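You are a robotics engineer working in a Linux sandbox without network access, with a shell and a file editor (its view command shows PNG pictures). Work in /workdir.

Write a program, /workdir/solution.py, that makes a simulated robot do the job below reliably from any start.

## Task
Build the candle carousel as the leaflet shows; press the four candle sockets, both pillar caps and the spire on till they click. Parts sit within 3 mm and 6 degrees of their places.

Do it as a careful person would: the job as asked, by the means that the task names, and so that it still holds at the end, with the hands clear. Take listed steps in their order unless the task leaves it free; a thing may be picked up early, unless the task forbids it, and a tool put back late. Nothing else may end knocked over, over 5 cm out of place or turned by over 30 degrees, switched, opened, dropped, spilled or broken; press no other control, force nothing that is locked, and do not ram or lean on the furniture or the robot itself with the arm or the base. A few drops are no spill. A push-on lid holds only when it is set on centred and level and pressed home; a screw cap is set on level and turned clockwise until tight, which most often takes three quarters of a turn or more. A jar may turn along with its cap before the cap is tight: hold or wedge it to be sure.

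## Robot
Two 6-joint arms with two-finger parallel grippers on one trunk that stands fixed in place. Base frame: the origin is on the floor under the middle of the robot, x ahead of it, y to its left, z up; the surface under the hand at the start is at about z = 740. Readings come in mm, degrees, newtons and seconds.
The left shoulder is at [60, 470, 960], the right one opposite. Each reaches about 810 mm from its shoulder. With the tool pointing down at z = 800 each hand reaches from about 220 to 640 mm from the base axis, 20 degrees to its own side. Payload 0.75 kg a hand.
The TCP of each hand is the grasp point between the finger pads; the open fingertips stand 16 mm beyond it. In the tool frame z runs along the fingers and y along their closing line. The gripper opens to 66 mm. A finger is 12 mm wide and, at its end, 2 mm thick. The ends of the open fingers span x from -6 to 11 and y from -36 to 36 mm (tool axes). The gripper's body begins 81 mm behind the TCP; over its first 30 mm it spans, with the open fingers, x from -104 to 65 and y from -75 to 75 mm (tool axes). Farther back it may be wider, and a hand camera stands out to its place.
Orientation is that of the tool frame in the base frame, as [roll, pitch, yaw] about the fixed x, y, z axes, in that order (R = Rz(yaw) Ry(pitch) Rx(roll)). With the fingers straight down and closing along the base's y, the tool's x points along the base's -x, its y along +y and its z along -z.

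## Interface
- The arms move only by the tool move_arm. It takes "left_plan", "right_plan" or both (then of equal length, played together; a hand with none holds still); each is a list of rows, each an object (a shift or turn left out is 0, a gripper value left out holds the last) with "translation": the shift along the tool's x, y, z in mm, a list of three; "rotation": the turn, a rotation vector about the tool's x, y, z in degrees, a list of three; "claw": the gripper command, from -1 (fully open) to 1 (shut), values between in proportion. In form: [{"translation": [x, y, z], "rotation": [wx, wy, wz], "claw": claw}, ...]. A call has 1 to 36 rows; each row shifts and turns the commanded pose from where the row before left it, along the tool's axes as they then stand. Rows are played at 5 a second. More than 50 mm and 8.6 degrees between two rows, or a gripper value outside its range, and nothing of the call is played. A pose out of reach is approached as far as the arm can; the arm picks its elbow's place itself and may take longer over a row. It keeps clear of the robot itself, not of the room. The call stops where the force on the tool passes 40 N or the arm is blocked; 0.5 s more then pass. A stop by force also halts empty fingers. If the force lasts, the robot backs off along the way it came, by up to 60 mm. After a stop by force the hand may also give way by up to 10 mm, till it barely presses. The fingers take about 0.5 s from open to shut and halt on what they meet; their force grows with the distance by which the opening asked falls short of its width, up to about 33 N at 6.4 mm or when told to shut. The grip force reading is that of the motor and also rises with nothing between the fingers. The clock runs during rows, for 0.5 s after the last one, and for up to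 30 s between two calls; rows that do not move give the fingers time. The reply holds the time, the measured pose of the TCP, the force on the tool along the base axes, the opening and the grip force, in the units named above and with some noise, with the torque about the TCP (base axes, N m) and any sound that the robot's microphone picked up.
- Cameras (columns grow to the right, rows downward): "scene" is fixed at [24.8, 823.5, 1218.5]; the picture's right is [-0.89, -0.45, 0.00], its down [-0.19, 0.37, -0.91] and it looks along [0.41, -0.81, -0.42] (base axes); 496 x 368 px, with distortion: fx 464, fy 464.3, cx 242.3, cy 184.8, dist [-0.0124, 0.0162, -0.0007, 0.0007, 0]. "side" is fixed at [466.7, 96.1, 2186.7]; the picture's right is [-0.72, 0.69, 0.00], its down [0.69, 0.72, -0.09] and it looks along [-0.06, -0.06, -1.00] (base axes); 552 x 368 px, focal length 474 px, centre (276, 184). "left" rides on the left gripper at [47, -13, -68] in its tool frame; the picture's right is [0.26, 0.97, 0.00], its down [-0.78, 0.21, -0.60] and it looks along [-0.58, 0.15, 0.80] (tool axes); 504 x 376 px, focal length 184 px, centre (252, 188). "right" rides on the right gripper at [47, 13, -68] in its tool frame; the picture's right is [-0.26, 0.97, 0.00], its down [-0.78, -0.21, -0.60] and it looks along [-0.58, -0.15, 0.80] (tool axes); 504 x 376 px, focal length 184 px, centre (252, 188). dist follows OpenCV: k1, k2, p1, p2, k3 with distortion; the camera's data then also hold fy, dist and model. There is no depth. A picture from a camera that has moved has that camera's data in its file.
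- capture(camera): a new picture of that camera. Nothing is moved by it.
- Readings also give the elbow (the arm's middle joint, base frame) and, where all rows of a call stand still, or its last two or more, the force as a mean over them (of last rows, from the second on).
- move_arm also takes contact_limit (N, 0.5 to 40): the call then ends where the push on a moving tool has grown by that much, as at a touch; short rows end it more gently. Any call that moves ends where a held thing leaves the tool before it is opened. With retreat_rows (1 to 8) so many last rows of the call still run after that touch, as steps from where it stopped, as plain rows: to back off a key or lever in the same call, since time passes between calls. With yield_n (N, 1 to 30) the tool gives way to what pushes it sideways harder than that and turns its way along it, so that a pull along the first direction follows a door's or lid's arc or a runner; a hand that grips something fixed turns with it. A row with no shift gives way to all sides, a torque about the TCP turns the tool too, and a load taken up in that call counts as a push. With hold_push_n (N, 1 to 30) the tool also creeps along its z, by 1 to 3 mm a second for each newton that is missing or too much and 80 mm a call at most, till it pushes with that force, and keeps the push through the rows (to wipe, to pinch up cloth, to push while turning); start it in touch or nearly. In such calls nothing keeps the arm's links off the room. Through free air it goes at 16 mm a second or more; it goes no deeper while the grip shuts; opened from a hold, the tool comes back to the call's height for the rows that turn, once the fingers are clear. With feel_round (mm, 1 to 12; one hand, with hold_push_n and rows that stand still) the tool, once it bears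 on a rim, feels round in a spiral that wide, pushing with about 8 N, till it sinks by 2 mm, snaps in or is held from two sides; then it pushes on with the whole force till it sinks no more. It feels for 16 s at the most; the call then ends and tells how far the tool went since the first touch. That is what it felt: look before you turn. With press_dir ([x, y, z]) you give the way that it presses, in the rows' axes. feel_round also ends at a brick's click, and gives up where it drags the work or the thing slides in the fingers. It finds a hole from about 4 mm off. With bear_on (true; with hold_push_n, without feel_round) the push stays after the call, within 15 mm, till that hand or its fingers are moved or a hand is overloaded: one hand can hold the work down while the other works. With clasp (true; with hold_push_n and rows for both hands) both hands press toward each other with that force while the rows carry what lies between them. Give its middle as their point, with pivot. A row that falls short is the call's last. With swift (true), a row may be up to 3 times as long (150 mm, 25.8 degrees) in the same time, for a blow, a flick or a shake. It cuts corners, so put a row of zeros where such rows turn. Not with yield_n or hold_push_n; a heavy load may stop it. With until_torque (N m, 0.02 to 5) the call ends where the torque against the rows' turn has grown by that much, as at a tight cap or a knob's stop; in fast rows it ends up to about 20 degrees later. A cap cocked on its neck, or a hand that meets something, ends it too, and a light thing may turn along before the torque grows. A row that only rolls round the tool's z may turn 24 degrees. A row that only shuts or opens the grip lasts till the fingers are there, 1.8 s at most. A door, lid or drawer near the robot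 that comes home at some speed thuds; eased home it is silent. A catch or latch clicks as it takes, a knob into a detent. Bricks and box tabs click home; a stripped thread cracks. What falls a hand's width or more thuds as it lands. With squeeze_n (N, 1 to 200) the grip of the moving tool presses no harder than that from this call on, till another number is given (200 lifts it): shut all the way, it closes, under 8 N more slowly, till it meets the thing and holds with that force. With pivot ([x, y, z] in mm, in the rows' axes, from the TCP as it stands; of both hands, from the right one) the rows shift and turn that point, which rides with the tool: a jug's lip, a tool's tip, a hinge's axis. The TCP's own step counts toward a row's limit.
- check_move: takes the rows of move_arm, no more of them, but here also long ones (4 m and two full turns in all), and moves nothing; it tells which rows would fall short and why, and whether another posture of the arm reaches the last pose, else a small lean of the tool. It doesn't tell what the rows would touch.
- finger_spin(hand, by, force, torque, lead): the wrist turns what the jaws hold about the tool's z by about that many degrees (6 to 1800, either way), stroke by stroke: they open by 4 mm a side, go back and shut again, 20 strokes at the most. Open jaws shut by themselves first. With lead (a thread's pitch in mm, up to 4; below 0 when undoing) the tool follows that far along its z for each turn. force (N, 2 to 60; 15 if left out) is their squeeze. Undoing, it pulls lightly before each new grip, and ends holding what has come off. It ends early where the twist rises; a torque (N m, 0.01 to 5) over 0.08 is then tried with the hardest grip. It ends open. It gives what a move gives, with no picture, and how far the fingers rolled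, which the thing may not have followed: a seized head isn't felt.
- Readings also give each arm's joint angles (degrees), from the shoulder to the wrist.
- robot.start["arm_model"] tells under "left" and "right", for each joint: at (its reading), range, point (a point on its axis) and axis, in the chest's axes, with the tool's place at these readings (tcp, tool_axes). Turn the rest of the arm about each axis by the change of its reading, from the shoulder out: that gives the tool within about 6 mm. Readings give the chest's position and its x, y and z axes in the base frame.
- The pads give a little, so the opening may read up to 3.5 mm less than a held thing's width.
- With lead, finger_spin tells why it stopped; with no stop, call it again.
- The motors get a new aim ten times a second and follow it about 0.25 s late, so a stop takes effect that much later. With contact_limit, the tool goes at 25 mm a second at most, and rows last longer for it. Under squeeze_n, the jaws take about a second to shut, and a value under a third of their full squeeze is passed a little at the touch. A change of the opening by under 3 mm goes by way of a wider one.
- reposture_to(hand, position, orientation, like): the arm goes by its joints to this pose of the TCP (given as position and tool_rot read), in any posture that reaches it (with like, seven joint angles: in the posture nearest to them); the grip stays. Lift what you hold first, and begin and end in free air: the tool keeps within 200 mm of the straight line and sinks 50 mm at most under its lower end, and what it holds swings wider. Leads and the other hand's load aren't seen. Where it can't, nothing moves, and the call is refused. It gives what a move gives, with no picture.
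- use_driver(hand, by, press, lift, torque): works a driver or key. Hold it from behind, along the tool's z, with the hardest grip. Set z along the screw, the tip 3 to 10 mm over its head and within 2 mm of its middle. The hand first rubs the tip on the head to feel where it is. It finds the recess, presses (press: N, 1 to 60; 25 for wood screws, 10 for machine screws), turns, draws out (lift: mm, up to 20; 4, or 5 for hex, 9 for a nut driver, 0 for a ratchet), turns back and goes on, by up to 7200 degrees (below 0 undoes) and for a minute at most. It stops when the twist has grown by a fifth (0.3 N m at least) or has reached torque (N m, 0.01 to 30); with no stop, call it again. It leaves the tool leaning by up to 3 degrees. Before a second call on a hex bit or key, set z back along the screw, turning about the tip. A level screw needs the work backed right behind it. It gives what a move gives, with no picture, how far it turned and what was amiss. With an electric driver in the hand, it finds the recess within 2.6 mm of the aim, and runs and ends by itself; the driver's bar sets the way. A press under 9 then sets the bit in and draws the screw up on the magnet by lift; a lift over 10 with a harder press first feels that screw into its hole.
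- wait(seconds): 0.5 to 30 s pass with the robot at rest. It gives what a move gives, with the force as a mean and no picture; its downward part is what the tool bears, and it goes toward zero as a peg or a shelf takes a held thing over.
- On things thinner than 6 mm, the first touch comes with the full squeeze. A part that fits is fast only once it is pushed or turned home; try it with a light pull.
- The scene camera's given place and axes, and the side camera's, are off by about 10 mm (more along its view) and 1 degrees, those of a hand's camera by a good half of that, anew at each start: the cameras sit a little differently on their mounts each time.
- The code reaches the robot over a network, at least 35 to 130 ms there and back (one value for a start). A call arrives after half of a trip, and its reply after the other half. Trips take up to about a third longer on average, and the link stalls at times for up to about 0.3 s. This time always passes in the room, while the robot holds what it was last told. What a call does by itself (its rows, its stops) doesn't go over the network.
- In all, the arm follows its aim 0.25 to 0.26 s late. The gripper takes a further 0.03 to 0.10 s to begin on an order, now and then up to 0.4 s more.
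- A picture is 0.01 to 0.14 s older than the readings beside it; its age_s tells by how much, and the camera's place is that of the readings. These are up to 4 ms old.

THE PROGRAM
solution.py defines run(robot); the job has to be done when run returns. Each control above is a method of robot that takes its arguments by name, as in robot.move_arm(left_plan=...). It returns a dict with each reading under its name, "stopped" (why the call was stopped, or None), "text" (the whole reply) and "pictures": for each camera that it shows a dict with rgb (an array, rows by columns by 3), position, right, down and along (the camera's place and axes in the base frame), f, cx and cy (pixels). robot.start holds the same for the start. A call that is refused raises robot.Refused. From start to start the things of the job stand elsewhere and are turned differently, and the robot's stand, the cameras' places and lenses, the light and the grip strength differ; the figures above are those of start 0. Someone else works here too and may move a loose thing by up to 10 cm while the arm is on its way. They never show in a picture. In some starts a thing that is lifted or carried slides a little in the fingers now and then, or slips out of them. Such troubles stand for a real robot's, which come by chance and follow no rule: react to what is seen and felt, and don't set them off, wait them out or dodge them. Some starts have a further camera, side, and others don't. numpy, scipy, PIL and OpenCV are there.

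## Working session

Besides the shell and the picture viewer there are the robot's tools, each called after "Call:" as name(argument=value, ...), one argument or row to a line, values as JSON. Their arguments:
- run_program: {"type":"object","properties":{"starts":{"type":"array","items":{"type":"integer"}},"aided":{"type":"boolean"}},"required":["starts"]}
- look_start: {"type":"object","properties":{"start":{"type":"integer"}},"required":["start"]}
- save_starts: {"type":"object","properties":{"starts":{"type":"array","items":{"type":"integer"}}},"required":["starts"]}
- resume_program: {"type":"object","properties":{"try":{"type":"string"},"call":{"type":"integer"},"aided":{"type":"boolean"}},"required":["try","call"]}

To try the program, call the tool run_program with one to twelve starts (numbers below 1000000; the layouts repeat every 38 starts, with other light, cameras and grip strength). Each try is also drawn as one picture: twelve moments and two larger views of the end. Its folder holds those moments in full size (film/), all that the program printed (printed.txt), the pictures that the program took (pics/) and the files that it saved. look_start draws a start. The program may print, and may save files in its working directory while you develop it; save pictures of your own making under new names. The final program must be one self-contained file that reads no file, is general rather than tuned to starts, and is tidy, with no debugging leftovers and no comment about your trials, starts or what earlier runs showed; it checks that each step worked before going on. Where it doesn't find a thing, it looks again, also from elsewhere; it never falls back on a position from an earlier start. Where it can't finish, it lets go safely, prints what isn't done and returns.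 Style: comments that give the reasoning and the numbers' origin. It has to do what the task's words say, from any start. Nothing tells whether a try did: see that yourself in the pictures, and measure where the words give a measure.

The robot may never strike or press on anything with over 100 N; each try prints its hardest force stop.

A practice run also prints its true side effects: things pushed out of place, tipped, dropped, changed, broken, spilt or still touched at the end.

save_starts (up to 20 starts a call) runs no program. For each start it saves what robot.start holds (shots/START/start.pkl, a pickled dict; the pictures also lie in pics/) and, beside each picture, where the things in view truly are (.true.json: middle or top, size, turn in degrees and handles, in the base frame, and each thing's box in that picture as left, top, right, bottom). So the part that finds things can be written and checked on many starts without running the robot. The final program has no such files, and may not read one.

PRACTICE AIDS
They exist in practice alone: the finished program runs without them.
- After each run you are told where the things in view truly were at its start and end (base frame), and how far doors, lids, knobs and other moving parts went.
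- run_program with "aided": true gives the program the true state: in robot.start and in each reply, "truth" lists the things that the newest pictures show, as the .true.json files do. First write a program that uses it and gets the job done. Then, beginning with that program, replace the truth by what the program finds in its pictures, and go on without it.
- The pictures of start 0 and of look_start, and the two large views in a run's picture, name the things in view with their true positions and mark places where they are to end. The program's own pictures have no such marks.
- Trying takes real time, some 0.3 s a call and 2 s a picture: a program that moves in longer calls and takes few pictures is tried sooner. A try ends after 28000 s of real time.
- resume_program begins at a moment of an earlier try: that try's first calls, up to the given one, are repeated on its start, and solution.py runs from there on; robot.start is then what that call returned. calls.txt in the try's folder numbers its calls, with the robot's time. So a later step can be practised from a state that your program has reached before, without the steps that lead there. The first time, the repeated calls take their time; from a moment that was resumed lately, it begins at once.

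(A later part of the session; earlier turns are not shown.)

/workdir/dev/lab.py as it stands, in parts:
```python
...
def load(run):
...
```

Call:
run_program(
  starts=[230,232,233,237,239,241,242,243,244,247,248,249],
  aided=false,
)

```text
start 230: the program ran to its end; ended at 1784 s after 1019 calls; force stops 0; side effects: none; picture: runs/023_start230/film.png
truly, at the start (base frame, mm): carousel base middle [566.0, -95.0, 749.0], turned -91.0 degrees; red candle middle [461.0, 276.0, 780.0], turned -92.0 degrees; red candle middle [459.0, 220.0, 780.0], turned -92.0 degrees; red candle middle [457.0, 164.0, 780.0], turned -92.0 degrees; red candle middle [455.0, 108.0, 780.0], turned -92.0 degrees; spindle bush middle [505.0, -250.0, 750.0], turned 78.0 degrees; turntable middle [651.0, -415.0, 844.0], turned -95.0 degrees; wooden tree middle [705.0, -117.0, 766.0], turned 93.0 degrees; wooden tree middle [547.0, -266.0, 766.0], turned -10.0 degrees; wooden tree middle [532.0, -417.0, 766.0], turned -80.0 degrees; pillar middle [663.0, -270.0, 818.0], turned -95.0 degrees; pillar middle [658.0, -325.0, 818.0], turned -95.0 degrees; cross bar middle [429.0, -305.0, 745.0], turned -100.0 degrees; carousel fan middle [640.0, 193.0, 756.0], turned -85.0 degrees; candle socket middle [405.0, 278.0, 763.0], turned -92.0 degrees; candle socket middle [403.0, 222.0, 763.0], turned -92.0 degrees
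truly, at the end (base frame, mm): carousel base middle [458.0, -43.0, 749.0], turned -91.0 degrees; red candle middle [402.0, 14.0, 798.0], turned -87.0 degrees; red candle middle [516.0, 13.0, 798.0], turned -99.0 degrees; red candle middle [401.0, -100.0, 798.0], turned -50.0 degrees; red candle middle [515.0, -101.0, 797.0], turned -11.0 degrees; spindle bush middle [458.0, -43.0, 758.0], turned 122.0 degrees; turntable middle [458.0, -44.0, 852.0], turned 61.0 degrees; wooden tree middle [432.0, -60.0, 800.0], turned 63.0 degrees; wooden tree middle [486.0, -59.0, 800.0], turned 43.0 degrees; wooden tree middle [458.0, -13.0, 800.0], turned 66.0 degrees; pillar middle [459.0, 29.0, 819.0], turned -73.0 degrees; pillar middle [457.0, -115.0, 819.0], turned -67.0 degrees; cross bar middle [458.0, -44.0, 880.0], turned -91.0 degrees; carousel fan middle [458.0, -44.0, 924.0], turned -97.0 degrees; candle socket middle [402.0, 14.0, 763.0], turned -102.0 degrees; candle socket middle [516.0, 13.0, 763.0], turned -52.0 degrees
Setback: the pillar cap does not line up.
The carousel is built.

start 232: the program ran to its end; ended at 1702 s after 971 calls; force stops 0; side effects: none; picture: runs/023_start232/film.png
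truly, at the start (base frame, mm): carousel base middle [393.0, 28.0, 749.0], turned -89.0 degrees; red candle middle [360.0, 402.0, 780.0], turned -85.0 degrees; red candle middle [364.0, 347.0, 780.0], turned -85.0 degrees; red candle middle [369.0, 291.0, 780.0], turned -85.0 degrees; red candle middle [374.0, 235.0, 780.0], turned -85.0 degrees; spindle bush middle [684.0, -284.0, 750.0], turned -10.0 degrees; turntable middle [543.0, -291.0, 844.0], turned -89.0 degrees; wooden tree middle [394.0, -136.0, 766.0], turned 96.0 degrees; wooden tree middle [710.0, -208.0, 766.0], turned 169.0 degrees; wooden tree middle [582.0, 1.0, 766.0], turned 9.0 degrees; pillar middle [542.0, -146.0, 818.0], turned -89.0 degrees; pillar middle [542.0, -201.0, 818.0], turned -89.0 degrees; cross bar middle [333.0, -294.0, 745.0], turned 130.0 degrees; carousel fan middle [535.0, 391.0, 756.0], turned -172.0 degrees; candle socket middle [304.0, 398.0, 763.0], turned -85.0 degrees; candle socket middle [308.0, 342.0, 763.0], turned -85.0 degrees
truly, at the end (base frame, mm): carousel base middle [393.0, 29.0, 749.0], turned -88.0 degrees; red candle middle [334.0, 85.0, 797.0], turned -81.0 degrees; red candle middle [448.0, 87.0, 798.0], turned -50.0 degrees; red candle middle [337.0, -30.0, 797.0], turned -59.0 degrees; red candle middle [452.0, -28.0, 798.0], turned -60.0 degrees; spindle bush middle [393.0, 29.0, 758.0], turned 44.0 degrees; turntable middle [393.0, 29.0, 852.0], turned -45.0 degrees; wooden tree middle [385.0, 59.0, 800.0], turned 79.0 degrees; wooden tree middle [423.0, 21.0, 800.0], turned -89.0 degrees; wooden tree middle [371.0, 7.0, 800.0], turned 70.0 degrees; pillar middle [395.0, -43.0, 819.0], turned -57.0 degrees; pillar middle [391.0, 101.0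, 819.0], turned -143.0 degrees; cross bar middle [393.0, 29.0, 880.0], turned 92.0 degrees; carousel fan middle [394.0, 29.0, 924.0], turned 138.0 degrees; candle socket middle [334.0, 84.0, 763.0], turned -125.0 degrees; candle socket middle [448.0, 87.0, 763.0], turned -97.0 degrees
Setback: the pillar cap is not where it was.
The carousel is built.

start 233: the program ran to its end; ended at 1917 s after 1085 calls; force stops 0; side effects: none; picture: runs/023_start233/film.png
truly, at the start (base frame, mm): carousel base middle [549.0, 61.0, 749.0], turned -85.0 degrees; red candle middle [389.0, 407.0, 780.0], turned -81.0 degrees; red candle middle [398.0, 352.0, 780.0], turned -81.0 degrees; red candle middle [406.0, 297.0, 780.0], turned -81.0 degrees; red candle middle [415.0, 241.0, 780.0], turned -81.0 degrees; spindle bush middle [459.0, -215.0, 750.0], turned 148.0 degrees; turntable middle [583.0, -276.0, 844.0], turned -93.0 degrees; wooden tree middle [568.0, -389.0, 766.0], turned 141.0 degrees; wooden tree middle [329.0, 51.0, 766.0], turned 1.0 degrees; wooden tree middle [375.0, -317.0, 766.0], turned -57.0 degrees; pillar middle [591.0, -132.0, 818.0], turned -93.0 degrees; pillar middle [588.0, -187.0, 818.0], turned -93.0 degrees; cross bar middle [393.0, -56.0, 745.0], turned 84.0 degrees; carousel fan middle [624.0, 327.0, 756.0], turned 132.0 degrees; candle socket middle [334.0, 398.0, 763.0], turned -81.0 degrees; candle socket middle [342.0, 343.0, 763.0], turned -81.0 degrees
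truly, at the end (base frame, mm): carousel base middle [453.0, -11.0, 749.0], turned -88.0 degrees; red candle middle [394.0, 43.0, 798.0], turned -81.0 degrees; red candle middle [508.0, 48.0, 798.0], turned -82.0 degrees; red candle middle [399.0, -71.0, 798.0], turned -35.0 degrees; red candle middle [513.0, -66.0, 798.0], turned -4.0 degrees; spindle bush middle [453.0, -11.0, 758.0], turned 166.0 degrees; turntable middle [454.0, -11.0, 852.0], turned -63.0 degrees; wooden tree middle [426.0, -25.0, 800.0], turned 90.0 degrees; wooden tree middle [455.0, 20.0, 800.0], turned 38.0 degrees; wooden tree middle [480.0, -28.0, 800.0], turned -76.0 degrees; pillar middle [450.0, 60.0, 819.0], turned -94.0 degrees; pillar middle [456.0, -83.0, 819.0], turned -71.0 degrees; cross bar middle [453.0, -11.0, 880.0], turned 92.0 degrees; carousel fan middle [454.0, -11.0, 924.0], turned 123.0 degrees; candle socket middle [394.0, 43.0, 763.0], turned -125.0 degrees; candle socket middle [508.0, 48.0, 763.0], turned 168.0 degrees
Setback: the candle socket does not line up.
The carousel is built.

start 237: the program ran to its end; ended at 1673 s after 960 calls; force stops 0; side effects: none; picture: runs/023_start237/film.png
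truly, at the start (base frame, mm): carousel base middle [480.0, -8.0, 749.0], turned -87.0 degrees; red candle middle [394.0, 366.0, 780.0], turned -99.0 degrees; red candle middle [385.0, 311.0, 780.0], turned -99.0 degrees; red candle middle [376.0, 255.0, 780.0], turned -99.0 degrees; red candle middle [367.0, 200.0, 780.0], turned -99.0 degrees; spindle bush middle [341.0, -335.0, 750.0], turned -82.0 degrees; turntable middle [570.0, -345.0, 844.0], turned -87.0 degrees; wooden tree middle [279.0, -218.0, 766.0], turned -75.0 degrees; wooden tree middle [643.0, 77.0, 766.0], turned 152.0 degrees; wooden tree middle [444.0, -267.0, 766.0], turned 56.0 degrees; pillar middle [562.0, -201.0, 818.0], turned -87.0 degrees; pillar middle [565.0, -256.0, 818.0], turned -87.0 degrees; cross bar middle [303.0, 17.0, 745.0], turned -80.0 degrees; carousel fan middle [544.0, 294.0, 756.0], turned 164.0 degrees; candle socket middle [339.0, 375.0, 763.0], turned -99.0 degrees; candle socket middle [330.0, 320.0, 763.0], turned -99.0 degrees
truly, at the end (base frame, mm): carousel base middle [448.0, -12.0, 749.0], turned -88.0 degrees; red candle middle [389.0, 43.0, 797.0], turned -70.0 degrees; red candle middle [503.0, 47.0, 797.0], turned -90.0 degrees; red candle middle [394.0, -72.0, 798.0], turned -31.0 degrees; red candle middle [508.0, -66.0, 798.0], turned -71.0 degrees; spindle bush middle [448.0, -12.0, 758.0], turned -168.0 degrees; turntable middle [449.0, -12.0, 852.0], turned -166.0 degrees; wooden tree middle [427.0, -33.0, 800.0], turned 174.0 degrees; wooden tree middle [479.0, -20.0, 800.0], turned -9.0 degrees; wooden tree middle [441.0, 18.0, 800.0], turned -147.0 degrees; pillar middle [445.0, 60.0, 819.0], turned -69.0 degrees; pillar middle [451.0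, -84.0, 819.0], turned -57.0 degrees; cross bar middle [448.0, -12.0, 880.0], turned -88.0 degrees; carousel fan middle [449.0, -12.0, 924.0], turned 178.0 degrees; candle socket middle [389.0, 43.0, 763.0], turned -128.0 degrees; candle socket middle [503.0, 47.0, 763.0], turned -20.0 degrees
The carousel is built.

start 239: the program ran to its end; ended at 1864 s after 1026 calls; force stops 0; side effects: none; picture: runs/023_start239/film.png
truly, at the start (base frame, mm): carousel base middle [526.0, 81.0, 749.0], turned -90.0 degrees; red candle middle [410.0, 436.0, 780.0], turned -90.0 degrees; red candle middle [410.0, 380.0, 780.0], turned -90.0 degrees; red candle middle [410.0, 324.0, 780.0], turned -90.0 degrees; red candle middle [410.0, 268.0, 780.0], turned -90.0 degrees; spindle bush middle [382.0, -241.0, 750.0], turned -32.0 degrees; turntable middle [610.0, -220.0, 844.0], turned -80.0 degrees; wooden tree middle [373.0, 185.0, 766.0], turned 16.0 degrees; wooden tree middle [448.0, -379.0, 766.0], turned 91.0 degrees; wooden tree middle [297.0, -171.0, 766.0], turned -172.0 degrees; pillar middle [586.0, -77.0, 818.0], turned -80.0 degrees; pillar middle [595.0, -131.0, 818.0], turned -80.0 degrees; cross bar middle [357.0, -71.0, 745.0], turned -84.0 degrees; carousel fan middle [580.0, 393.0, 756.0], turned -67.0 degrees; candle socket middle [354.0, 436.0, 763.0], turned -90.0 degrees; candle socket middle [354.0, 380.0, 763.0], turned -90.0 degrees
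truly, at the end (base frame, mm): carousel base middle [414.0, 6.0, 749.0], turned -92.0 degrees; red candle middle [359.0, 64.0, 798.0], turned -90.0 degrees; red candle middle [473.0, 60.0, 798.0], turned -60.0 degrees; red candle middle [355.0, -50.0, 798.0], turned -40.0 degrees; red candle middle [469.0, -53.0, 798.0], turned -10.0 degrees; spindle bush middle [414.0, 6.0, 758.0], turned -23.0 degrees; turntable middle [414.0, 6.0, 852.0], turned 76.0 degrees; wooden tree middle [405.0, 36.0, 800.0], turned 25.0 degrees; wooden tree middle [443.0, -2.0, 800.0], turned 131.0 degrees; wooden tree middle [392.0, -17.0, 800.0], turned -60.0 degrees; pillar middle [411.0, -66.0, 819.0], turned -54.0 degrees; pillar middle [416.0, 78.0, 819.0], turned -130.0 degrees; cross bar middle [414.0, 6.0, 880.0], turned -92.0 degrees; carousel fan middle [414.0, 6.0, 924.0], turned -94.0 degrees; candle socket middle [359.0, 65.0, 763.0], turned -126.0 degrees; candle socket middle [472.0, 61.0, 763.0], turned -62.0 degrees
Setback: the cross bar is not where it was.
The carousel is built.

start 241: the program ran to its end; ended at 1930 s after 1106 calls; force stops 0; side effects: none; picture: runs/023_start241/film.png
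truly, at the start (base frame, mm): carousel base middle [555.0, 79.0, 749.0], turned -91.0 degrees; red candle middle [438.0, 412.0, 780.0], turned -83.0 degrees; red candle middle [444.0, 357.0, 780.0], turned -83.0 degrees; red candle middle [451.0, 301.0, 780.0], turned -83.0 degrees; red candle middle [457.0, 246.0, 780.0], turned -83.0 degrees; spindle bush middle [337.0, -50.0, 750.0], turned 125.0 degrees; turntable middle [618.0, -288.0, 844.0], turned -94.0 degrees; wooden tree middle [479.0, -326.0, 766.0], turned -58.0 degrees; wooden tree middle [493.0, -247.0, 766.0], turned -71.0 degrees; wooden tree middle [480.0, -86.0, 766.0], turned 112.0 degrees; pillar middle [628.0, -143.0, 818.0], turned -94.0 degrees; pillar middle [624.0, -198.0, 818.0], turned -94.0 degrees; cross bar middle [407.0, 37.0, 745.0], turned 90.0 degrees; carousel fan middle [618.0, 434.0, 756.0], turned 122.0 degrees; candle socket middle [382.0, 406.0, 763.0], turned -83.0 degrees; candle socket middle [388.0, 350.0, 763.0], turned -83.0 degrees
truly, at the end (base frame, mm): carousel base middle [409.0, 2.0, 749.0], turned -87.0 degrees; red candle middle [349.0, 57.0, 798.0], turned -80.0 degrees; red candle middle [464.0, 62.0, 798.0], turned -111.0 degrees; red candle middle [354.0, -57.0, 798.0], turned -49.0 degrees; red candle middle [469.0, -52.0, 798.0], turned 1.0 degrees; spindle bush middle [409.0, 2.0, 758.0], turned 156.0 degrees; turntable middle [409.0, 2.0, 852.0], turned 72.0 degrees; wooden tree middle [386.0, -18.0, 800.0], turned -138.0 degrees; wooden tree middle [402.0, 33.0, 800.0], turned 61.0 degrees; wooden tree middle [439.0, -7.0, 800.0], turned 132.0 degrees; pillar middle [412.0, -69.0, 819.0], turned -53.0 degrees; pillar middle [406.0, 74.0,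 819.0], turned -130.0 degrees; cross bar middle [409.0, 2.0, 880.0], turned 93.0 degrees; carousel fan middle [409.0, 2.0, 924.0], turned 65.0 degrees; candle socket middle [349.0, 57.0, 763.0], turned -122.0 degrees; candle socket middle [463.0, 62.0, 763.0], turned -68.0 degrees
Setback: the cross bar is not where it was.
The carousel is built.

start 242: the program ran to its end; ended at 1918 s after 1082 calls; force stops 0; side effects: none; picture: runs/023_start242/film.png
truly, at the start (base frame, mm): carousel base middle [478.0, 30.0, 749.0], turned -90.0 degrees; red candle middle [360.0, 374.0, 780.0], turned -83.0 degrees; red candle middle [367.0, 319.0, 780.0], turned -83.0 degrees; red candle middle [374.0, 263.0, 780.0], turned -83.0 degrees; red candle middle [381.0, 207.0, 780.0], turned -83.0 degrees; spindle bush middle [330.0, -419.0, 750.0], turned -16.0 degrees; turntable middle [531.0, -299.0, 844.0], turned -92.0 degrees; wooden tree middle [634.0, -8.0, 766.0], turned 86.0 degrees; wooden tree middle [327.0, 7.0, 766.0], turned -99.0 degrees; wooden tree middle [280.0, -65.0, 766.0], turned -125.0 degrees; pillar middle [536.0, -155.0, 818.0], turned -92.0 degrees; pillar middle [534.0, -209.0, 818.0], turned -92.0 degrees; cross bar middle [370.0, -175.0, 745.0], turned 65.0 degrees; carousel fan middle [545.0, 317.0, 756.0], turned -77.0 degrees; candle socket middle [305.0, 367.0, 763.0], turned -83.0 degrees; candle socket middle [312.0, 312.0, 763.0], turned -83.0 degrees
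truly, at the end (base frame, mm): carousel base middle [465.0, 11.0, 749.0], turned -91.0 degrees; red candle middle [409.0, 69.0, 798.0], turned -71.0 degrees; red candle middle [523.0, 68.0, 797.0], turned -80.0 degrees; red candle middle [408.0, -45.0, 798.0], turned -20.0 degrees; red candle middle [522.0, -46.0, 798.0], turned 10.0 degrees; spindle bush middle [465.0, 11.0, 758.0], turned -108.0 degrees; turntable middle [466.0, 12.0, 852.0], turned -155.0 degrees; wooden tree middle [448.0, -14.0, 800.0], turned 146.0 degrees; wooden tree middle [497.0, 9.0, 800.0], turned -145.0 degrees; wooden tree middle [453.0, 40.0, 800.0], turned -92.0 degrees; pillar middle [466.0, 84.0, 819.0], turned -56.0 degrees; pillar middle [464.0, -61.0, 819.0], turned -73.0 degrees; cross bar middle [465.0, 12.0, 880.0], turned 89.0 degrees; carousel fan middle [466.0, 11.0, 924.0], turned -65.0 degrees; candle socket middle [409.0, 69.0, 763.0], turned -111.0 degrees; candle socket middle [523.0, 68.0, 763.0], turned -163.0 degrees
Setback: the bush is not where it was.
The carousel is built.

start 243: the program ran to its end; ended at 1804 s after 1035 calls; force stops 0; side effects: none; picture: runs/023_start243/film.png
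truly, at the start (base frame, mm): carousel base middle [446.0, 80.0, 749.0], turned -98.0 degrees; red candle middle [335.0, 459.0, 780.0], turned -87.0 degrees; red candle middle [337.0, 403.0, 780.0], turned -87.0 degrees; red candle middle [340.0, 347.0, 780.0], turned -87.0 degrees; red candle middle [343.0, 291.0, 780.0], turned -87.0 degrees; spindle bush middle [427.0, -116.0, 750.0], turned -169.0 degrees; turntable middle [508.0, -245.0, 844.0], turned -90.0 degrees; wooden tree middle [270.0, 104.0, 766.0], turned -124.0 degrees; wooden tree middle [295.0, -210.0, 766.0], turned -166.0 degrees; wooden tree middle [619.0, -221.0, 766.0], turned 52.0 degrees; pillar middle [508.0, -100.0, 818.0], turned -90.0 degrees; pillar middle [508.0, -155.0, 818.0], turned -90.0 degrees; cross bar middle [258.0, -31.0, 745.0], turned 106.0 degrees; carousel fan middle [476.0, 367.0, 756.0], turned -94.0 degrees; candle socket middle [279.0, 456.0, 763.0], turned -87.0 degrees; candle socket middle [282.0, 400.0, 763.0], turned -87.0 degrees
truly, at the end (base frame, mm): carousel base middle [390.0, 27.0, 749.0], turned -100.0 degrees; red candle middle [344.0, 93.0, 798.0], turned -101.0 degrees; red candle middle [324.0, -19.0, 798.0], turned -91.0 degrees; red candle middle [456.0, 73.0, 798.0], turned -61.0 degrees; red candle middle [436.0, -39.0, 798.0], turned -2.0 degrees; spindle bush middle [390.0, 27.0, 758.0], turned -116.0 degrees; turntable middle [390.0, 26.0, 852.0], turned -27.0 degrees; wooden tree middle [372.0, 52.0, 800.0], turned -28.0 degrees; wooden tree middle [375.0, -2.0, 800.0], turned 147.0 degrees; wooden tree middle [421.0, 28.0, 800.0], turned 149.0 degrees; pillar middle [402.0, 98.0, 819.0], turned -142.0 degrees; pillar middle [377.0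, -44.0, 819.0], turned -64.0 degrees; cross bar middle [390.0, 27.0, 880.0], turned 80.0 degrees; carousel fan middle [390.0, 26.0, 924.0], turned -139.0 degrees; candle socket middle [343.0, 93.0, 763.0], turned -128.0 degrees; candle socket middle [323.0, -19.0, 763.0], turned -134.0 degrees
The carousel is built.

start 244: the program ran to its end; ended at 1781 s after 1026 calls; force stops 0; side effects: none; picture: runs/023_start244/film.png
truly, at the start (base frame, mm): carousel base middle [531.0, 51.0, 749.0], turned 3.0 degrees; red candle middle [344.0, 453.0, 780.0], turned -80.0 degrees; red candle middle [353.0, 398.0, 780.0], turned -80.0 degrees; red candle middle [363.0, 342.0, 780.0], turned -80.0 degrees; red candle middle [372.0, 287.0, 780.0], turned -80.0 degrees; spindle bush middle [491.0, -361.0, 750.0], turned 169.0 degrees; turntable middle [548.0, -273.0, 844.0], turned -88.0 degrees; wooden tree middle [291.0, 114.0, 766.0], turned -87.0 degrees; wooden tree middle [363.0, -91.0, 766.0], turned -54.0 degrees; wooden tree middle [313.0, 2.0, 766.0], turned -112.0 degrees; pillar middle [542.0, -128.0, 818.0], turned -88.0 degrees; pillar middle [544.0, -183.0, 818.0], turned -88.0 degrees; cross bar middle [396.0, -244.0, 745.0], turned -149.0 degrees; carousel fan middle [584.0, 415.0, 756.0], turned -134.0 degrees; candle socket middle [289.0, 443.0, 763.0], turned -80.0 degrees; candle socket middle [298.0, 388.0, 763.0], turned -80.0 degrees
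truly, at the end (base frame, mm): carousel base middle [452.0, 10.0, 749.0], turned 3.0 degrees; red candle middle [393.0, 63.0, 798.0], turned -160.0 degrees; red candle middle [507.0, 69.0, 797.0], turned -49.0 degrees; red candle middle [398.0, -50.0, 798.0], turned -140.0 degrees; red candle middle [512.0, -44.0, 798.0], turned -50.0 degrees; spindle bush middle [452.0, 10.0, 758.0], turned 155.0 degrees; turntable middle [452.0, 10.0, 852.0], turned -58.0 degrees; wooden tree middle [479.0, -4.0, 800.0], turned -91.0 degrees; wooden tree middle [451.0, 41.0, 800.0], turned -45.0 degrees; wooden tree middle [426.0, -7.0, 800.0], turned 147.0 degrees; pillar middle [524.0, 13.0, 819.0], turned -9.0 degrees; pillar middle [380.0, 6.0, 819.0], turned -62.0 degrees; cross bar middle [452.0, 10.0, 880.0], turned 3.0 degrees; carousel fan middle [452.0, 10.0, 924.0], turned -134.0 degrees; candle socket middle [392.0, 64.0, 763.0], turned -124.0 degrees; candle socket middle [506.0, 69.0, 763.0], turned 169.0 degrees
Setback: the fingers missed the tree.
The carousel is built.

start 247: the program ran to its end; ended at 456 s after 219 calls; force stops 0; side effects: none; picture: runs/023_start247/film.png
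truly, at the start (base frame, mm): carousel base middle [412.0, -28.0, 749.0], turned -175.0 degrees; red candle middle [342.0, 299.0, 780.0], turned -85.0 degrees; red candle middle [347.0, 243.0, 780.0], turned -85.0 degrees; red candle middle [352.0, 187.0, 780.0], turned -85.0 degrees; red candle middle [358.0, 132.0, 780.0], turned -85.0 degrees; spindle bush middle [436.0, -496.0, 750.0], turned -38.0 degrees; turntable middle [563.0, -335.0, 844.0], turned -87.0 degrees; wooden tree middle [558.0, -103.0, 766.0], turned -152.0 degrees; wooden tree middle [365.0, -244.0, 766.0], turned -71.0 degrees; wooden tree middle [350.0, -184.0, 766.0], turned 100.0 degrees; pillar middle [555.0, -190.0, 818.0], turned -87.0 degrees; pillar middle [558.0, -245.0, 818.0], turned -87.0 degrees; cross bar middle [395.0, -310.0, 745.0], turned -10.0 degrees; carousel fan middle [517.0, 233.0, 756.0], turned -33.0 degrees; candle socket middle [286.0, 294.0, 763.0], turned -85.0 degrees; candle socket middle [292.0, 238.0, 763.0], turned -85.0 degrees
truly, at the end (base frame, mm): carousel base middle [360.0, -18.0, 749.0], turned -175.0 degrees; red candle middle [342.0, 298.0, 780.0], turned -85.0 degrees; red candle middle [347.0, 243.0, 780.0], turned -85.0 degrees; red candle middle [352.0, 187.0, 780.0], turned -85.0 degrees; red candle middle [357.0, 131.0, 780.0], turned -85.0 degrees; spindle bush middle [436.0, -496.0, 750.0], turned -38.0 degrees; turntable middle [563.0, -335.0, 844.0], turned -87.0 degrees; wooden tree middle [558.0, -103.0, 766.0], turned -152.0 degrees; wooden tree middle [365.0, -244.0, 766.0], turned -71.0 degrees; wooden tree middle [350.0, -184.0, 766.0], turned 100.0 degrees; pillar middle [555.0, -190.0, 818.0], turned -87.0 degrees;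 pillar middle [558.0, -245.0, 818.0], turned -87.0 degrees; cross bar middle [395.0, -310.0, 745.0], turned -10.0 degrees; carousel fan middle [517.0, 233.0, 756.0], turned -33.0 degrees; candle socket middle [286.0, 293.0, 763.0], turned -85.0 degrees; candle socket middle [291.0, 238.0, 763.0], turned -85.0 degrees
Setback: the fingers missed the candle socket.
Setback: the candle socket is not where it was.
Not finished (not to be found: candle socket). Still to be fitted: 4 x candle socket, 1 x bush, 1 x turntable, 3 x tree, 2 x pillar, 4 x candle, 1 x cross bar, 2 x pillar cap, 1 x fan, 1 x spire

start 248: the program ran to its end; ended at 1826 s after 1027 calls; force stops 0; side effects: none; picture: runs/023_start248/film.png
truly, at the start (base frame, mm): carousel base middle [434.0, 87.0, 749.0], turned -16.0 degrees; red candle middle [409.0, 473.0, 780.0], turned -88.0 degrees; red candle middle [411.0, 417.0, 780.0], turned -88.0 degrees; red candle middle [413.0, 361.0, 780.0], turned -88.0 degrees; red candle middle [416.0, 305.0, 780.0], turned -88.0 degrees; spindle bush middle [521.0, -336.0, 750.0], turned 28.0 degrees; turntable middle [608.0, -245.0, 844.0], turned -90.0 degrees; wooden tree middle [606.0, -13.0, 766.0], turned 51.0 degrees; wooden tree middle [631.0, 115.0, 766.0], turned 20.0 degrees; wooden tree middle [434.0, -278.0, 766.0], turned 104.0 degrees; pillar middle [608.0, -100.0, 818.0], turned -90.0 degrees; pillar middle [608.0, -155.0, 818.0], turned -90.0 degrees; cross bar middle [428.0, -141.0, 745.0], turned -134.0 degrees; carousel fan middle [554.0, 356.0, 756.0], turned -102.0 degrees; candle socket middle [353.0, 471.0, 763.0], turned -88.0 degrees; candle socket middle [355.0, 415.0, 763.0], turned -88.0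 degrees
truly, at the end (base frame, mm): carousel base middle [415.0, 30.0, 749.0], turned -19.0 degrees; red candle middle [380.0, 102.0, 798.0], turned -179.0 degrees; red candle middle [342.0, -5.0, 797.0], turned -19.0 degrees; red candle middle [487.0, 65.0, 797.0], turned -90.0 degrees; red candle middle [450.0, -42.0, 798.0], turned -18.0 degrees; spindle bush middle [414.0, 30.0, 758.0], turned -10.0 degrees; turntable middle [414.0, 30.0, 852.0], turned -148.0 degrees; wooden tree middle [400.0, 2.0, 800.0], turned 143.0 degrees; wooden tree middle [445.0, 31.0, 800.0], turned -130.0 degrees; wooden tree middle [398.0, 56.0, 800.0], turned -85.0 degrees; pillar middle [347.0, 53.0, 819.0], turned -65.0 degrees; pillar middle [483.0, 6.0, 819.0], turned -53.0 degrees; cross bar middle [415.0, 30.0, 880.0], turned -19.0 degrees; carousel fan middle [414.0, 29.0, 924.0], turned -108.0 degrees; candle socket middle [380.0, 102.0, 763.0], turned -127.0 degrees; candle socket middle [342.0, -5.0, 763.0], turned -83.0 degrees
The carousel is built.

start 249: the program ran to its end; ended at 1796 s after 1063 calls; force stops 0; side effects: none; picture: runs/023_start249/film.png
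truly, at the start (base frame, mm): carousel base middle [522.0, 82.0, 749.0], turned -105.0 degrees; red candle middle [455.0, 460.0, 780.0], turned -98.0 degrees; red candle middle [448.0, 404.0, 780.0], turned -98.0 degrees; red candle middle [440.0, 349.0, 780.0], turned -98.0 degrees; red candle middle [433.0, 293.0, 780.0], turned -98.0 degrees; spindle bush middle [365.0, 12.0, 750.0], turned 69.0 degrees; turntable middle [498.0, -297.0, 844.0], turned -114.0 degrees; wooden tree middle [389.0, -179.0, 766.0], turned 59.0 degrees; wooden tree middle [332.0, 150.0, 766.0], turned -34.0 degrees; wooden tree middle [400.0, -76.0, 766.0], turned -137.0 degrees; pillar middle [556.0, -165.0, 818.0], turned -114.0 degrees; pillar middle [534.0, -215.0, 818.0], turned -114.0 degrees; cross bar middle [299.0, -203.0, 745.0], turned -81.0 degrees; carousel fan middle [695.0, 391.0, 756.0], turned -25.0 degrees; candle socket middle [399.0, 467.0, 763.0], turned -98.0 degrees; candle socket middle [392.0, 412.0, 763.0], turned -98.0 degrees
truly, at the end (base frame, mm): carousel base middle [367.0, 12.0, 749.0], turned -102.0 degrees; red candle middle [299.0, -32.0, 798.0], turned -130.0 degrees; red candle middle [323.0, 79.0, 798.0], turned -110.0 degrees; red candle middle [434.0, 55.0, 798.0], turned -90.0 degrees; red candle middle [410.0, -56.0, 798.0], turned -33.0 degrees; spindle bush middle [367.0, 11.0, 758.0], turned 72.0 degrees; turntable middle [367.0, 12.0, 852.0], turned -79.0 degrees; wooden tree middle [337.0, 6.0, 800.0], turned -31.0 degrees; wooden tree middle [377.0, 41.0, 800.0], turned -15.0 degrees; wooden tree middle [387.0, -12.0, 800.0], turned -141.0 degrees; pillar middle [351.0, -59.0, 819.0], turned -90.0 degrees; pillar middle [382.0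, 82.0, 819.0], turned -82.0 degrees; cross bar middle [367.0, 12.0, 880.0], turned -102.0 degrees; carousel fan middle [367.0, 12.0, 924.0], turned -76.0 degrees; candle socket middle [299.0, -32.0, 763.0], turned -128.0 degrees; candle socket middle [323.0, 79.0, 763.0], turned -141.0 degrees
The carousel is built.
```

View /workdir/runs/023_start247/film.png

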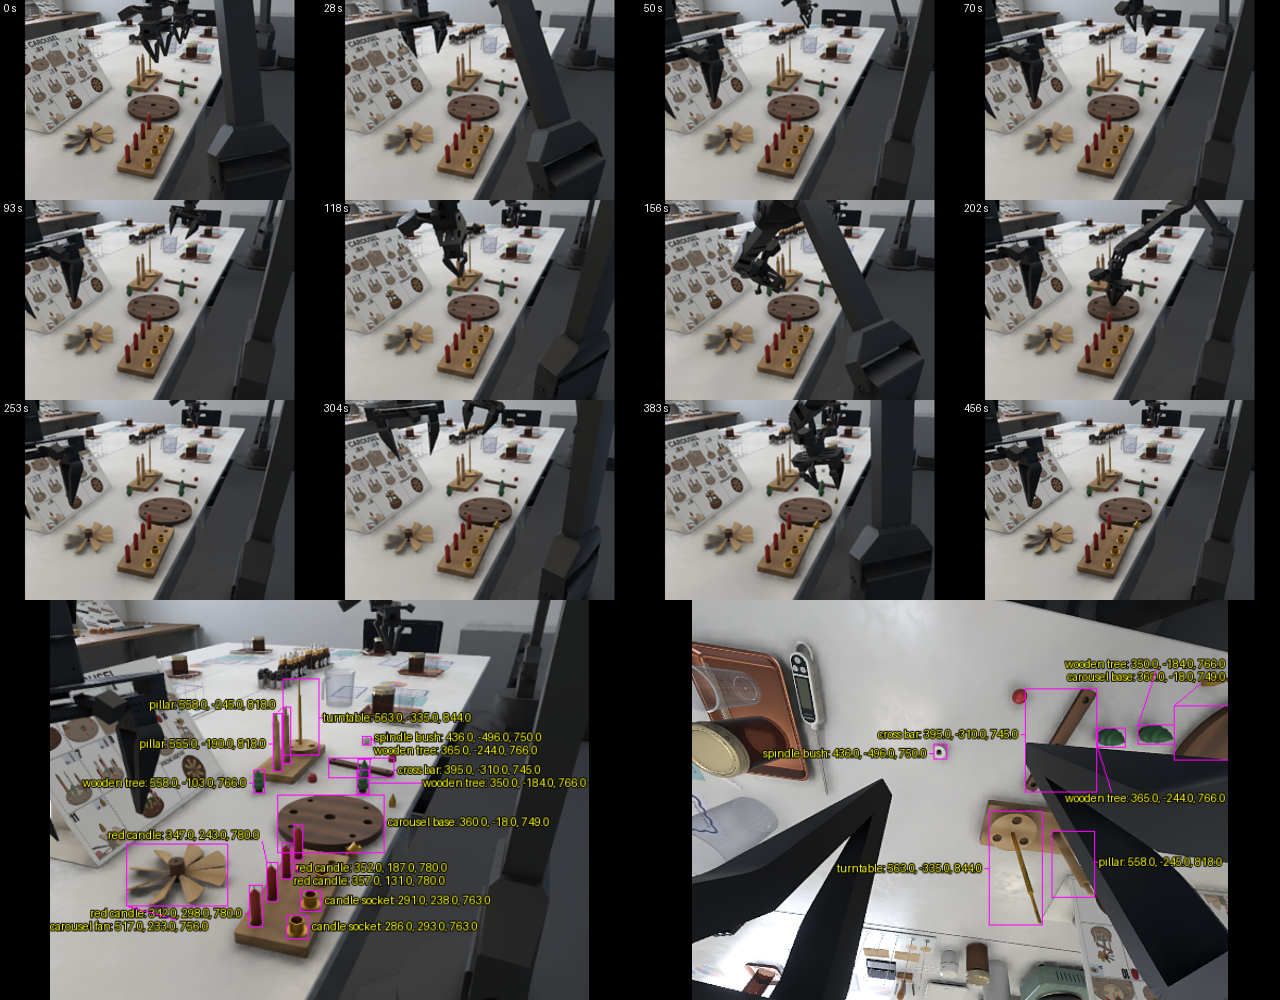

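```bash
cd /workdir; ls runs/023_start247/pics | wc -l; ls runs/023_start247/pics | grep png | tr '\n' ' '; awk '{printf "%s:%s:%s ", $1,$2,substr($4,1,3)}' runs/023_start247/calls.txt; cat dev/lab.py dev/show.py; cat runs/023_start247/pics/$(ls runs/023_start247/pics | grep json | tail -1)
```

```text
116
000_left.png 000_right.png 000_scene.png 000_side.png 009_left.png 013_left.png 016_left.png 020_left.png 023_left.png 027_left.png 034_right.png 038_right.png 041_right.png 045_right.png 048_right.png 052_right.png 056_right.png 060_right.png 064_right.png 069_right.png 073_right.png 080_left.png 084_left.png 088_left.png 092_left.png 096_left.png 100_left.png 106_right.png 109_right.png 113_right.png 116_right.png 121_right.png 142_right.png 146_right.png 150_right.png 166_right.png 172_left.png 175_left.png 179_right.png 182_right.png 185_left.png 189_left.png 194_right.png 197_right.png 203_left.png 206_left.png 212_right.png 215_right.png 219_left.png 222_left.png 228_left.png 231_left.png 236_right.png 240_right.png 245_left.png 249_left.png 254_right.png 257_right.png 1:0.8:rep 2:6.5:mov 3:7.3:rep 4:12.1:mov 5:12.8:rep 6:14.2:mov 7:14.2:cap 8:15.0:rep 9:19.1:mov 10:19.2:cap 11:20.0:rep 12:23.1:mov 13:23.2:cap 14:24.0:rep 15:27.9:mov 16:27.9:cap 17:28.7:rep 18:32.3:mov 19:32.3:cap 20:33.1:rep 21:37.5:mov 22:37.5:cap 23:38.3:rep 24:42.6:mov 25:43.4:rep 26:45.0:mov 27:45.0:cap 28:45.8:rep 29:50.0:mov 30:50.0:cap 31:50.8:rep 32:53.9:mov 33:54.0:cap 34:54.8:rep 35:58.7:mov 36:58.8:cap 37:59.5:rep 38:63.1:mov 39:63.1:cap 40:63.9:rep 41:68.1:mov 42:68.1:cap 43:69.9:rep 44:74.8:mov 45:74.9:cap 46:75.9:rep 47:79.9:mov 48:79.9:cap 49:81.0:rep 50:85.7:mov 51:85.8:cap 52:86.8:rep 53:92.6:mov 54:92.6:cap 55:93.8:rep 56:99.3:mov 57:99.4:cap 58:100.5:rep 59:106.3:mov 60:107.0:rep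 61:112.0:mov 62:112.0:cap 63:113.1:rep 64:118.3:mov 65:118.3:cap 66:119.5:rep 67:127.0:mov 68:127.0:cap 69:136.1:rep 70:141.2:mov 71:141.3:cap 72:142.6:rep 73:147.1:mov 74:147.2:cap 75:148.4:rep 76:155.6:mov 77:155.7:cap 78:156.9:rep 79:162.9:mov 80:163.7:rep 81:169.9:mov 82:169.9:cap 83:171.2:rep 84:175.6:mov 85:175.6:cap 86:177.0:rep 87:181.5:mov 88:181.6:cap 89:185.4:rep 90:189.6:mov 91:189.6:cap 92:191.2:mov 93:192.0:rep 94:195.4:mov 95:195.4:cap 96:196.6:mov 97:197.6:mov 98:198.8:mov 99:199.7:mov 100:200.7:mov 101:201.8:mov 102:203.0:mov 103:204.2:mov 104:205.7:mov 105:207.3:mov 106:208.8:mov 107:210.4:mov 108:211.9:mov 109:213.1:mov 110:215.7:mov 111:216.4:rep 112:219.4:mov 113:220.9:mov 114:221.0:cap 115:222.2:rep 116:226.4:mov 117:226.5:cap 118:228.0:mov 119:228.8:rep 120:231.9:mov 121:232.0:cap 122:233.8:mov 123:235.2:mov 124:236.4:mov 125:237.3:mov 126:239.5:mov 127:240.6:mov 128:241.4:rep 129:243.8:mov 130:244.6:rep 131:252.0:mov 132:253.1:rep 133:259.9:mov 134:261.2:mov 135:261.2:cap 136:262.2:rep 137:268.9:mov 138:269.7:rep 139:274.7:mov 140:274.7:cap 141:275.5:rep 142:280.3:mov 143:280.3:cap 144:281.1:rep 145:287.3:mov 146:287.3:cap 147:288.1:rep 148:292.3:mov 149:292.3:cap 150:295.9:rep 151:299.8:mov 152:299.9:cap 153:300.7:rep 154:304.4:mov 155:304.5:cap 156:305.3:rep 157:308.8:mov 158:309.6:rep 159:312.8:mov 160:312.8:cap 161:313.6:rep 162:316.9:mov 163:317.0:cap 164:321.9:rep 165:327.2:mov 166:328.0:rep 167:332.8:mov 168:332.8:cap 169:333.6:rep 170:337.5:mov 171:337.6:cap 172:338.4:rep 173:342.5:mov 174:343.3:rep 175:349.1:mov 176:349.1:cap 177:349.9:rep 178:353.1:mov 179:353.1:cap 180:357.6:rep 181:360.9:mov 182:361.0:cap 183:361.8:rep 184:365.9:mov 185:365.9:cap 186:370.7:rep 187:376.9:mov 188:377.7:rep 189:383.0:mov 190:383.1:cap 191:383.9:rep 192:388.4:mov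 193:388.5:cap 194:389.3:rep 195:394.4:mov 196:395.2:rep 197:401.2:mov 198:401.2:cap 199:402.0:rep 200:405.8:mov 201:405.8:cap 202:411.4:rep 203:417.0:mov 204:417.8:rep 205:423.8:mov 206:423.8:cap 207:424.6:rep 208:428.1:mov 209:428.2:cap 210:429.0:rep 211:434.7:mov 212:435.5:rep 213:440.7:mov 214:440.7:cap 215:441.5:rep 216:445.1:mov 217:445.1:cap 218:450.9:rep 219:456.3:mov """offline helpers: from lab import *"""
import os; os.environ['OMP_NUM_THREADS']='1'; os.environ['OPENBLAS_NUM_THREADS']='1'
import glob,pickle,sys,time
for _f in sorted(glob.glob('/workdir/src/p*.py')): exec(compile(open(_f).read(),_f,'exec'))
np.set_printoptions(precision=2,suppress=True,linewidth=200)
def TRACE(*a): print(*[('%.2f'%x if isinstance(x,float) else x) for x in a])
class FA:
    def __init__(s,side,errors=None): s.side=side; s.errors=np.zeros(12) if errors is None else errors; s.reading=np.array([0,0,90,0,90,0.])*DEG; s.opening=66; s.held=None; s.grip=None
    q=Arm.q; pose=Arm.pose; mirrored=Arm.mirrored
    clicked=False
    def read(s,r): Arm.read(s,r)
def arms0():
    return {'left':FA('left',np.r_[np.array([-0.551,0.133,0.039,0.532,-1.469,0.675])*DEG,-4.4,1.15,1.0,0,0,0]),
            'right':FA('right',np.r_[np.array([0.122,-0.026,0.591,-0.53,-0.914,1.23])*DEG,-.87,2.64,.73,np.array([-.52,-.36,.06])*DEG])}
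def view_of(e,arms):
    for s,a in arms.items():
        if 'reading' in e: a.reading=e['reading'][s]; a.opening=e['w'][s]
        elif 'q' in e: a.reading=e['q'][s]-arms0()[s].errors[:6]; a.opening=e['w'][s]
        else: a.read(e['last'])
    return View(arms[e['h']],e['pics'][e['h']],list(arms.values()))
def draw(view,things,others=None,size=480,around=None,half=None,text=''):
    P=[view.outline(t,others if others is not None else things) for t in things]
    U=[view.trace(t.pose,p[0])[0] for t,p in zip(things,P)]
    if around is None:
        u=U[0] if len(U[0]) else np.array([[0,0],[504,376]]); c=(u.min(0)+u.max(0))/2; h=half or np.ptp(u,axis=0).max()/2*1.15+6
    else: c=view.project(np.array(around,float)) if len(around)==3 else np.array(around,float); h=half
    s=size/(2*h); A=np.array([[-s,0,size/2+s*c[0]],[0,-s,size/2+s*c[1]]])
    im=cv2.warpAffine((255*(view.rgb[...,::-1]/255)**.75).astype(np.uint8),A,(size,size),flags=cv2.INTER_CUBIC)
    for k,u in enumerate(U):
        for x in u@A[:,:2].T+A[:,2]: cv2.circle(im,(int(x[0]*4),int(x[1]*4)),4,[(255,255,0),(255,0,255),(0,255,0),(255,80,0)][k%4],-1,cv2.LINE_AA,2)
    cv2.putText(im,text,(4,14),0,.45,(0,0,255)); return im
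def sheet(ims,cols,out='/workdir/tmp/a.png'):
    ims=list(ims)
    while len(ims)%cols: ims.append(ims[0]*0)
    cv2.imwrite(out,np.vstack([np.hstack(ims[k:k+cols]) for k in range(0,len(ims),cols)]))
def fitshape(make,x0,groups,sig=3.,vd=(.4,.12),iters=4,reach=2,verbose=True):
    """groups: list of (thing, views, doubt6[, others]); returns params (last = edge bias px is printed only)"""
    x=np.array(x0,float); n=len(x); init=[g[0].pose.copy() for g in groups]
    for it in range(iters):
        sh=make(*x); alt=[make(*(x+.25*e)) for e in np.eye(n)]
        H=np.diag(np.r_[np.ones(n)/np.square(sig),1e6]); g=H@np.r_[x0-x,0]; R=[]
        for (t,V,d,*O),p0 in zip(groups,init):
            O=O[0] if O else []
            t.shape=sh
            for v in V: v.recalibrate()
            fit({t:(p0,0*UP,d)},V,O,(reach+1,reach),vd); rows=[];res=[];W=[]
            for k,v in enumerate(V):
                s,w,_=v.outline(t,O,1.5)
                if len(w)<3: continue
                u,nn=v.trace(t.pose,s); off,cl=v.nearest_edges(u,nn,reach); J=np.zeros((len(u),n+7+6*len(V)))
                for j,a in enumerate(alt):
                    u2,n2=v.trace(t.pose,v.outline(Thing(a,t.pose),[],.4)[0])
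                    D=((u[:,None]-u2)**2).sum(2)+30*(1-nn@n2.T); m=D.argmin(1); J[:,j]=((u2[m]-u)*(n2[m]+nn)/2).sum(1)/.25; cl=cl*(D.min(1)<1.5)
                P=carry(t.pose,s[0]); sl=((v.project(P+.01*np.eye(3)[:,None])-u)*nn).sum(2).T/.01; J[:,n]=1
                J[:,n+1:n+7]=np.c_[sl,np.cross(P-origin(t.pose),sl)]; J[:,n+7+6*k:n+13+6*k]=np.c_[sl,np.cross(P-origin(v.pose),sl)]
                rows.append(J);res.append(off);W.append(w*cl/(1+(off/(.4*reach))**2)**2/.36)
            J=np.vstack(rows);r=np.concatenate(res);W=np.concatenate(W); R.append(r[W>.1])
            A=J.T@(J*W[:,None])+np.diag(np.r_[np.zeros(n+1),np.maximum(d,1e-5)**-2.,np.tile(np.repeat([vd[0],vd[1]*DEG],3),len(V))**-2.]); b=J.T@(W*r)
            S=np.linalg.solve(A[n+1:,n+1:],np.c_[A[n+1:,:n+1],b[n+1:]]); H+=A[:n+1,:n+1]-A[:n+1,n+1:]@S[:,:-1]; g+=b[:n+1]-A[:n+1,n+1:]@S[:,-1]
        x+=np.linalg.solve(H,g)[:n]; H2=H.copy(); H2[n,n]-=1e6-1
    if verbose: print(sh.name,x,'+-',np.sqrt(np.diag(inverse(H)))[:n],'mad %.3f'%np.median(abs(np.concatenate(R))),'bias %.2f'%np.linalg.solve(H2,g)[n])
    for g in groups: g[0].shape=make(*x)
    return x
SH={s.name:s for s in list(globals().values()) if isinstance(s,Shape)}
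def load(run):
    d=glob.glob(f'/workdir/runs/{run}')[0]; f=open(d+'/log.pkl','rb'); L=[]
    try:
        while True: L.append(pickle.load(f))
    except EOFError: pass
    P=sorted([p for p in glob.glob(d+'/pics/*.png') if not os.path.basename(p).startswith('000_')],key=lambda p:int(os.path.basename(p).split('_')[0]))
    assert len(P)==len(L),(len(P),len(L))
    for e,p in zip(L,P): e['file']=p
    return L
def vw(e,arms=None):
    if arms is None: arms={s:FA(s,e['errors'][s]) for s in SIDES}
    for s,a in arms.items(): a.reading=e['reading'][s]; a.opening=e['w'][s]
    return View(arms[e['h']],dict(e['cam'],rgb=cv2.imread(e['file'])[...,::-1]),list(arms.values()))
def things_of(e): return [Thing(SH[n],p) for n,p in e['things']]
def truth(start):
    import json
    return json.load(open(f'/workdir/shots/{start%38}/pics/000_scene.true.json'))['things']
def moves(run):
    f=open(glob.glob(f'/workdir/runs/{run}')[0]+'/moves.pkl','rb'); L=[]
    try:
        while True: L.append(pickle.load(f))
    except EOFError: return L
def plan_view(things,text='',s=.6):
    im=np.full((int(620*s),int(1200*s),3),255,np.uint8)
    for t in things:
        p=t.skin; u=np.c_[600-p[:,1],820-p[:,0]]*s
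        cv2.polylines(im,[cv2.convexHull(u.astype(np.int32))],True,dict(red=(0,0,220),green=(0,140,0),brass=(0,160,200),wood=(80,130,170),dark=(20,40,80),white=(200,120,120))[t.shape.colours[0]],1)
    cv2.putText(im,text,(4,14),0,.5,(0,0,0)); im[-1]=0; im[:,-1]=0; return im
"""show.py RUN NAME HALF pics... : crops around the held (or the named, nearest to the gripper) thing with the model drawn"""
import sys; sys.path.insert(0,'/workdir/dev')
from lab import *
L=load(sys.argv[1]); name=sys.argv[2]; half=float(sys.argv[3]); ims=[]; N=[int(n) for n in sys.argv[4:]]
for n in N:
    e=L[n]; v=vw(e); T=things_of(e); tips=[origin(forward(s,e['reading'][s]+e['errors'][s][:6])) for s in SIDES]
    t=min([t for t in T if name in t.shape.name],key=lambda t:min(norm(t.middle-p) for p in tips))
    c=carry(t.pose,float(os.environ.get('Z',0))*UP)
    ims.append(draw(v,[] if os.environ.get('BARE') else [t]+[o for o in T if o is not t and norm((o.middle-c)[:2])<90],T,size=int(os.environ.get('S',320)),around=c,half=half*v.focal/norm(c-origin(v.pose)),text='%d %s'%(n,e['h'])))
sheet(ims,min(len(N),int(os.environ.get('C',4))))
{"position": [257.5, -202.9, 1233.4], "right": [-0.7327, 0.6395, 0.2329], "down": [0.5638, 0.3787, 0.734], "along": [0.3812, 0.669, -0.638], "f": 184.5, "cx": 252.0, "cy": 188.0, "age_s": 0.029}
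```

```bash
cd /workdir && cat > dev/crop.py <<'EOF'
"""crop.py RUN x y z half_mm cols pics... : crops of a final run's pictures round a point (by the told camera)"""
import sys, json, glob, numpy as np, cv2, os
run=sys.argv[1]; p=np.array(list(map(float,sys.argv[2:5]))); half=float(sys.argv[5]); cols=int(sys.argv[6]); S=int(os.environ.get('S',300)); ims=[]
for n in sys.argv[7:]:
    f=glob.glob(f'/workdir/runs/{run}/pics/{int(n):03d}_*.png')[0]; c=json.load(open(f[:-3]+'json')); im=cv2.imread(f)
    d=p-c['position']; z=d@c['along']; u=np.array([c['cx']+c['f']*(d@c['right'])/z,c['cy']+c['f']*(d@c['down'])/z]); h=half*c['f']/z; s=S/2/h
    im=cv2.warpAffine((255*(im/255)**.8).astype(np.uint8),np.array([[-s,0,S/2+s*u[0]],[0,-s,S/2+s*u[1]]]),(S,S),flags=cv2.INTER_CUBIC)
    cv2.putText(im,os.path.basename(f)[:-4],(4,14),0,.45,(0,0,255)); ims.append(im)
while len(ims)%cols: ims.append(ims[0]*0)
cv2.imwrite('/workdir/tmp/a.png',np.vstack([np.hstack(ims[k:k+cols]) for k in range(0,len(ims),cols)]))
EOF
python dev/crop.py 023_start247 302 122 765 55 4 142 146 150 166 172 175 179 182 185 189 194 203
```

```text
(no output)
```

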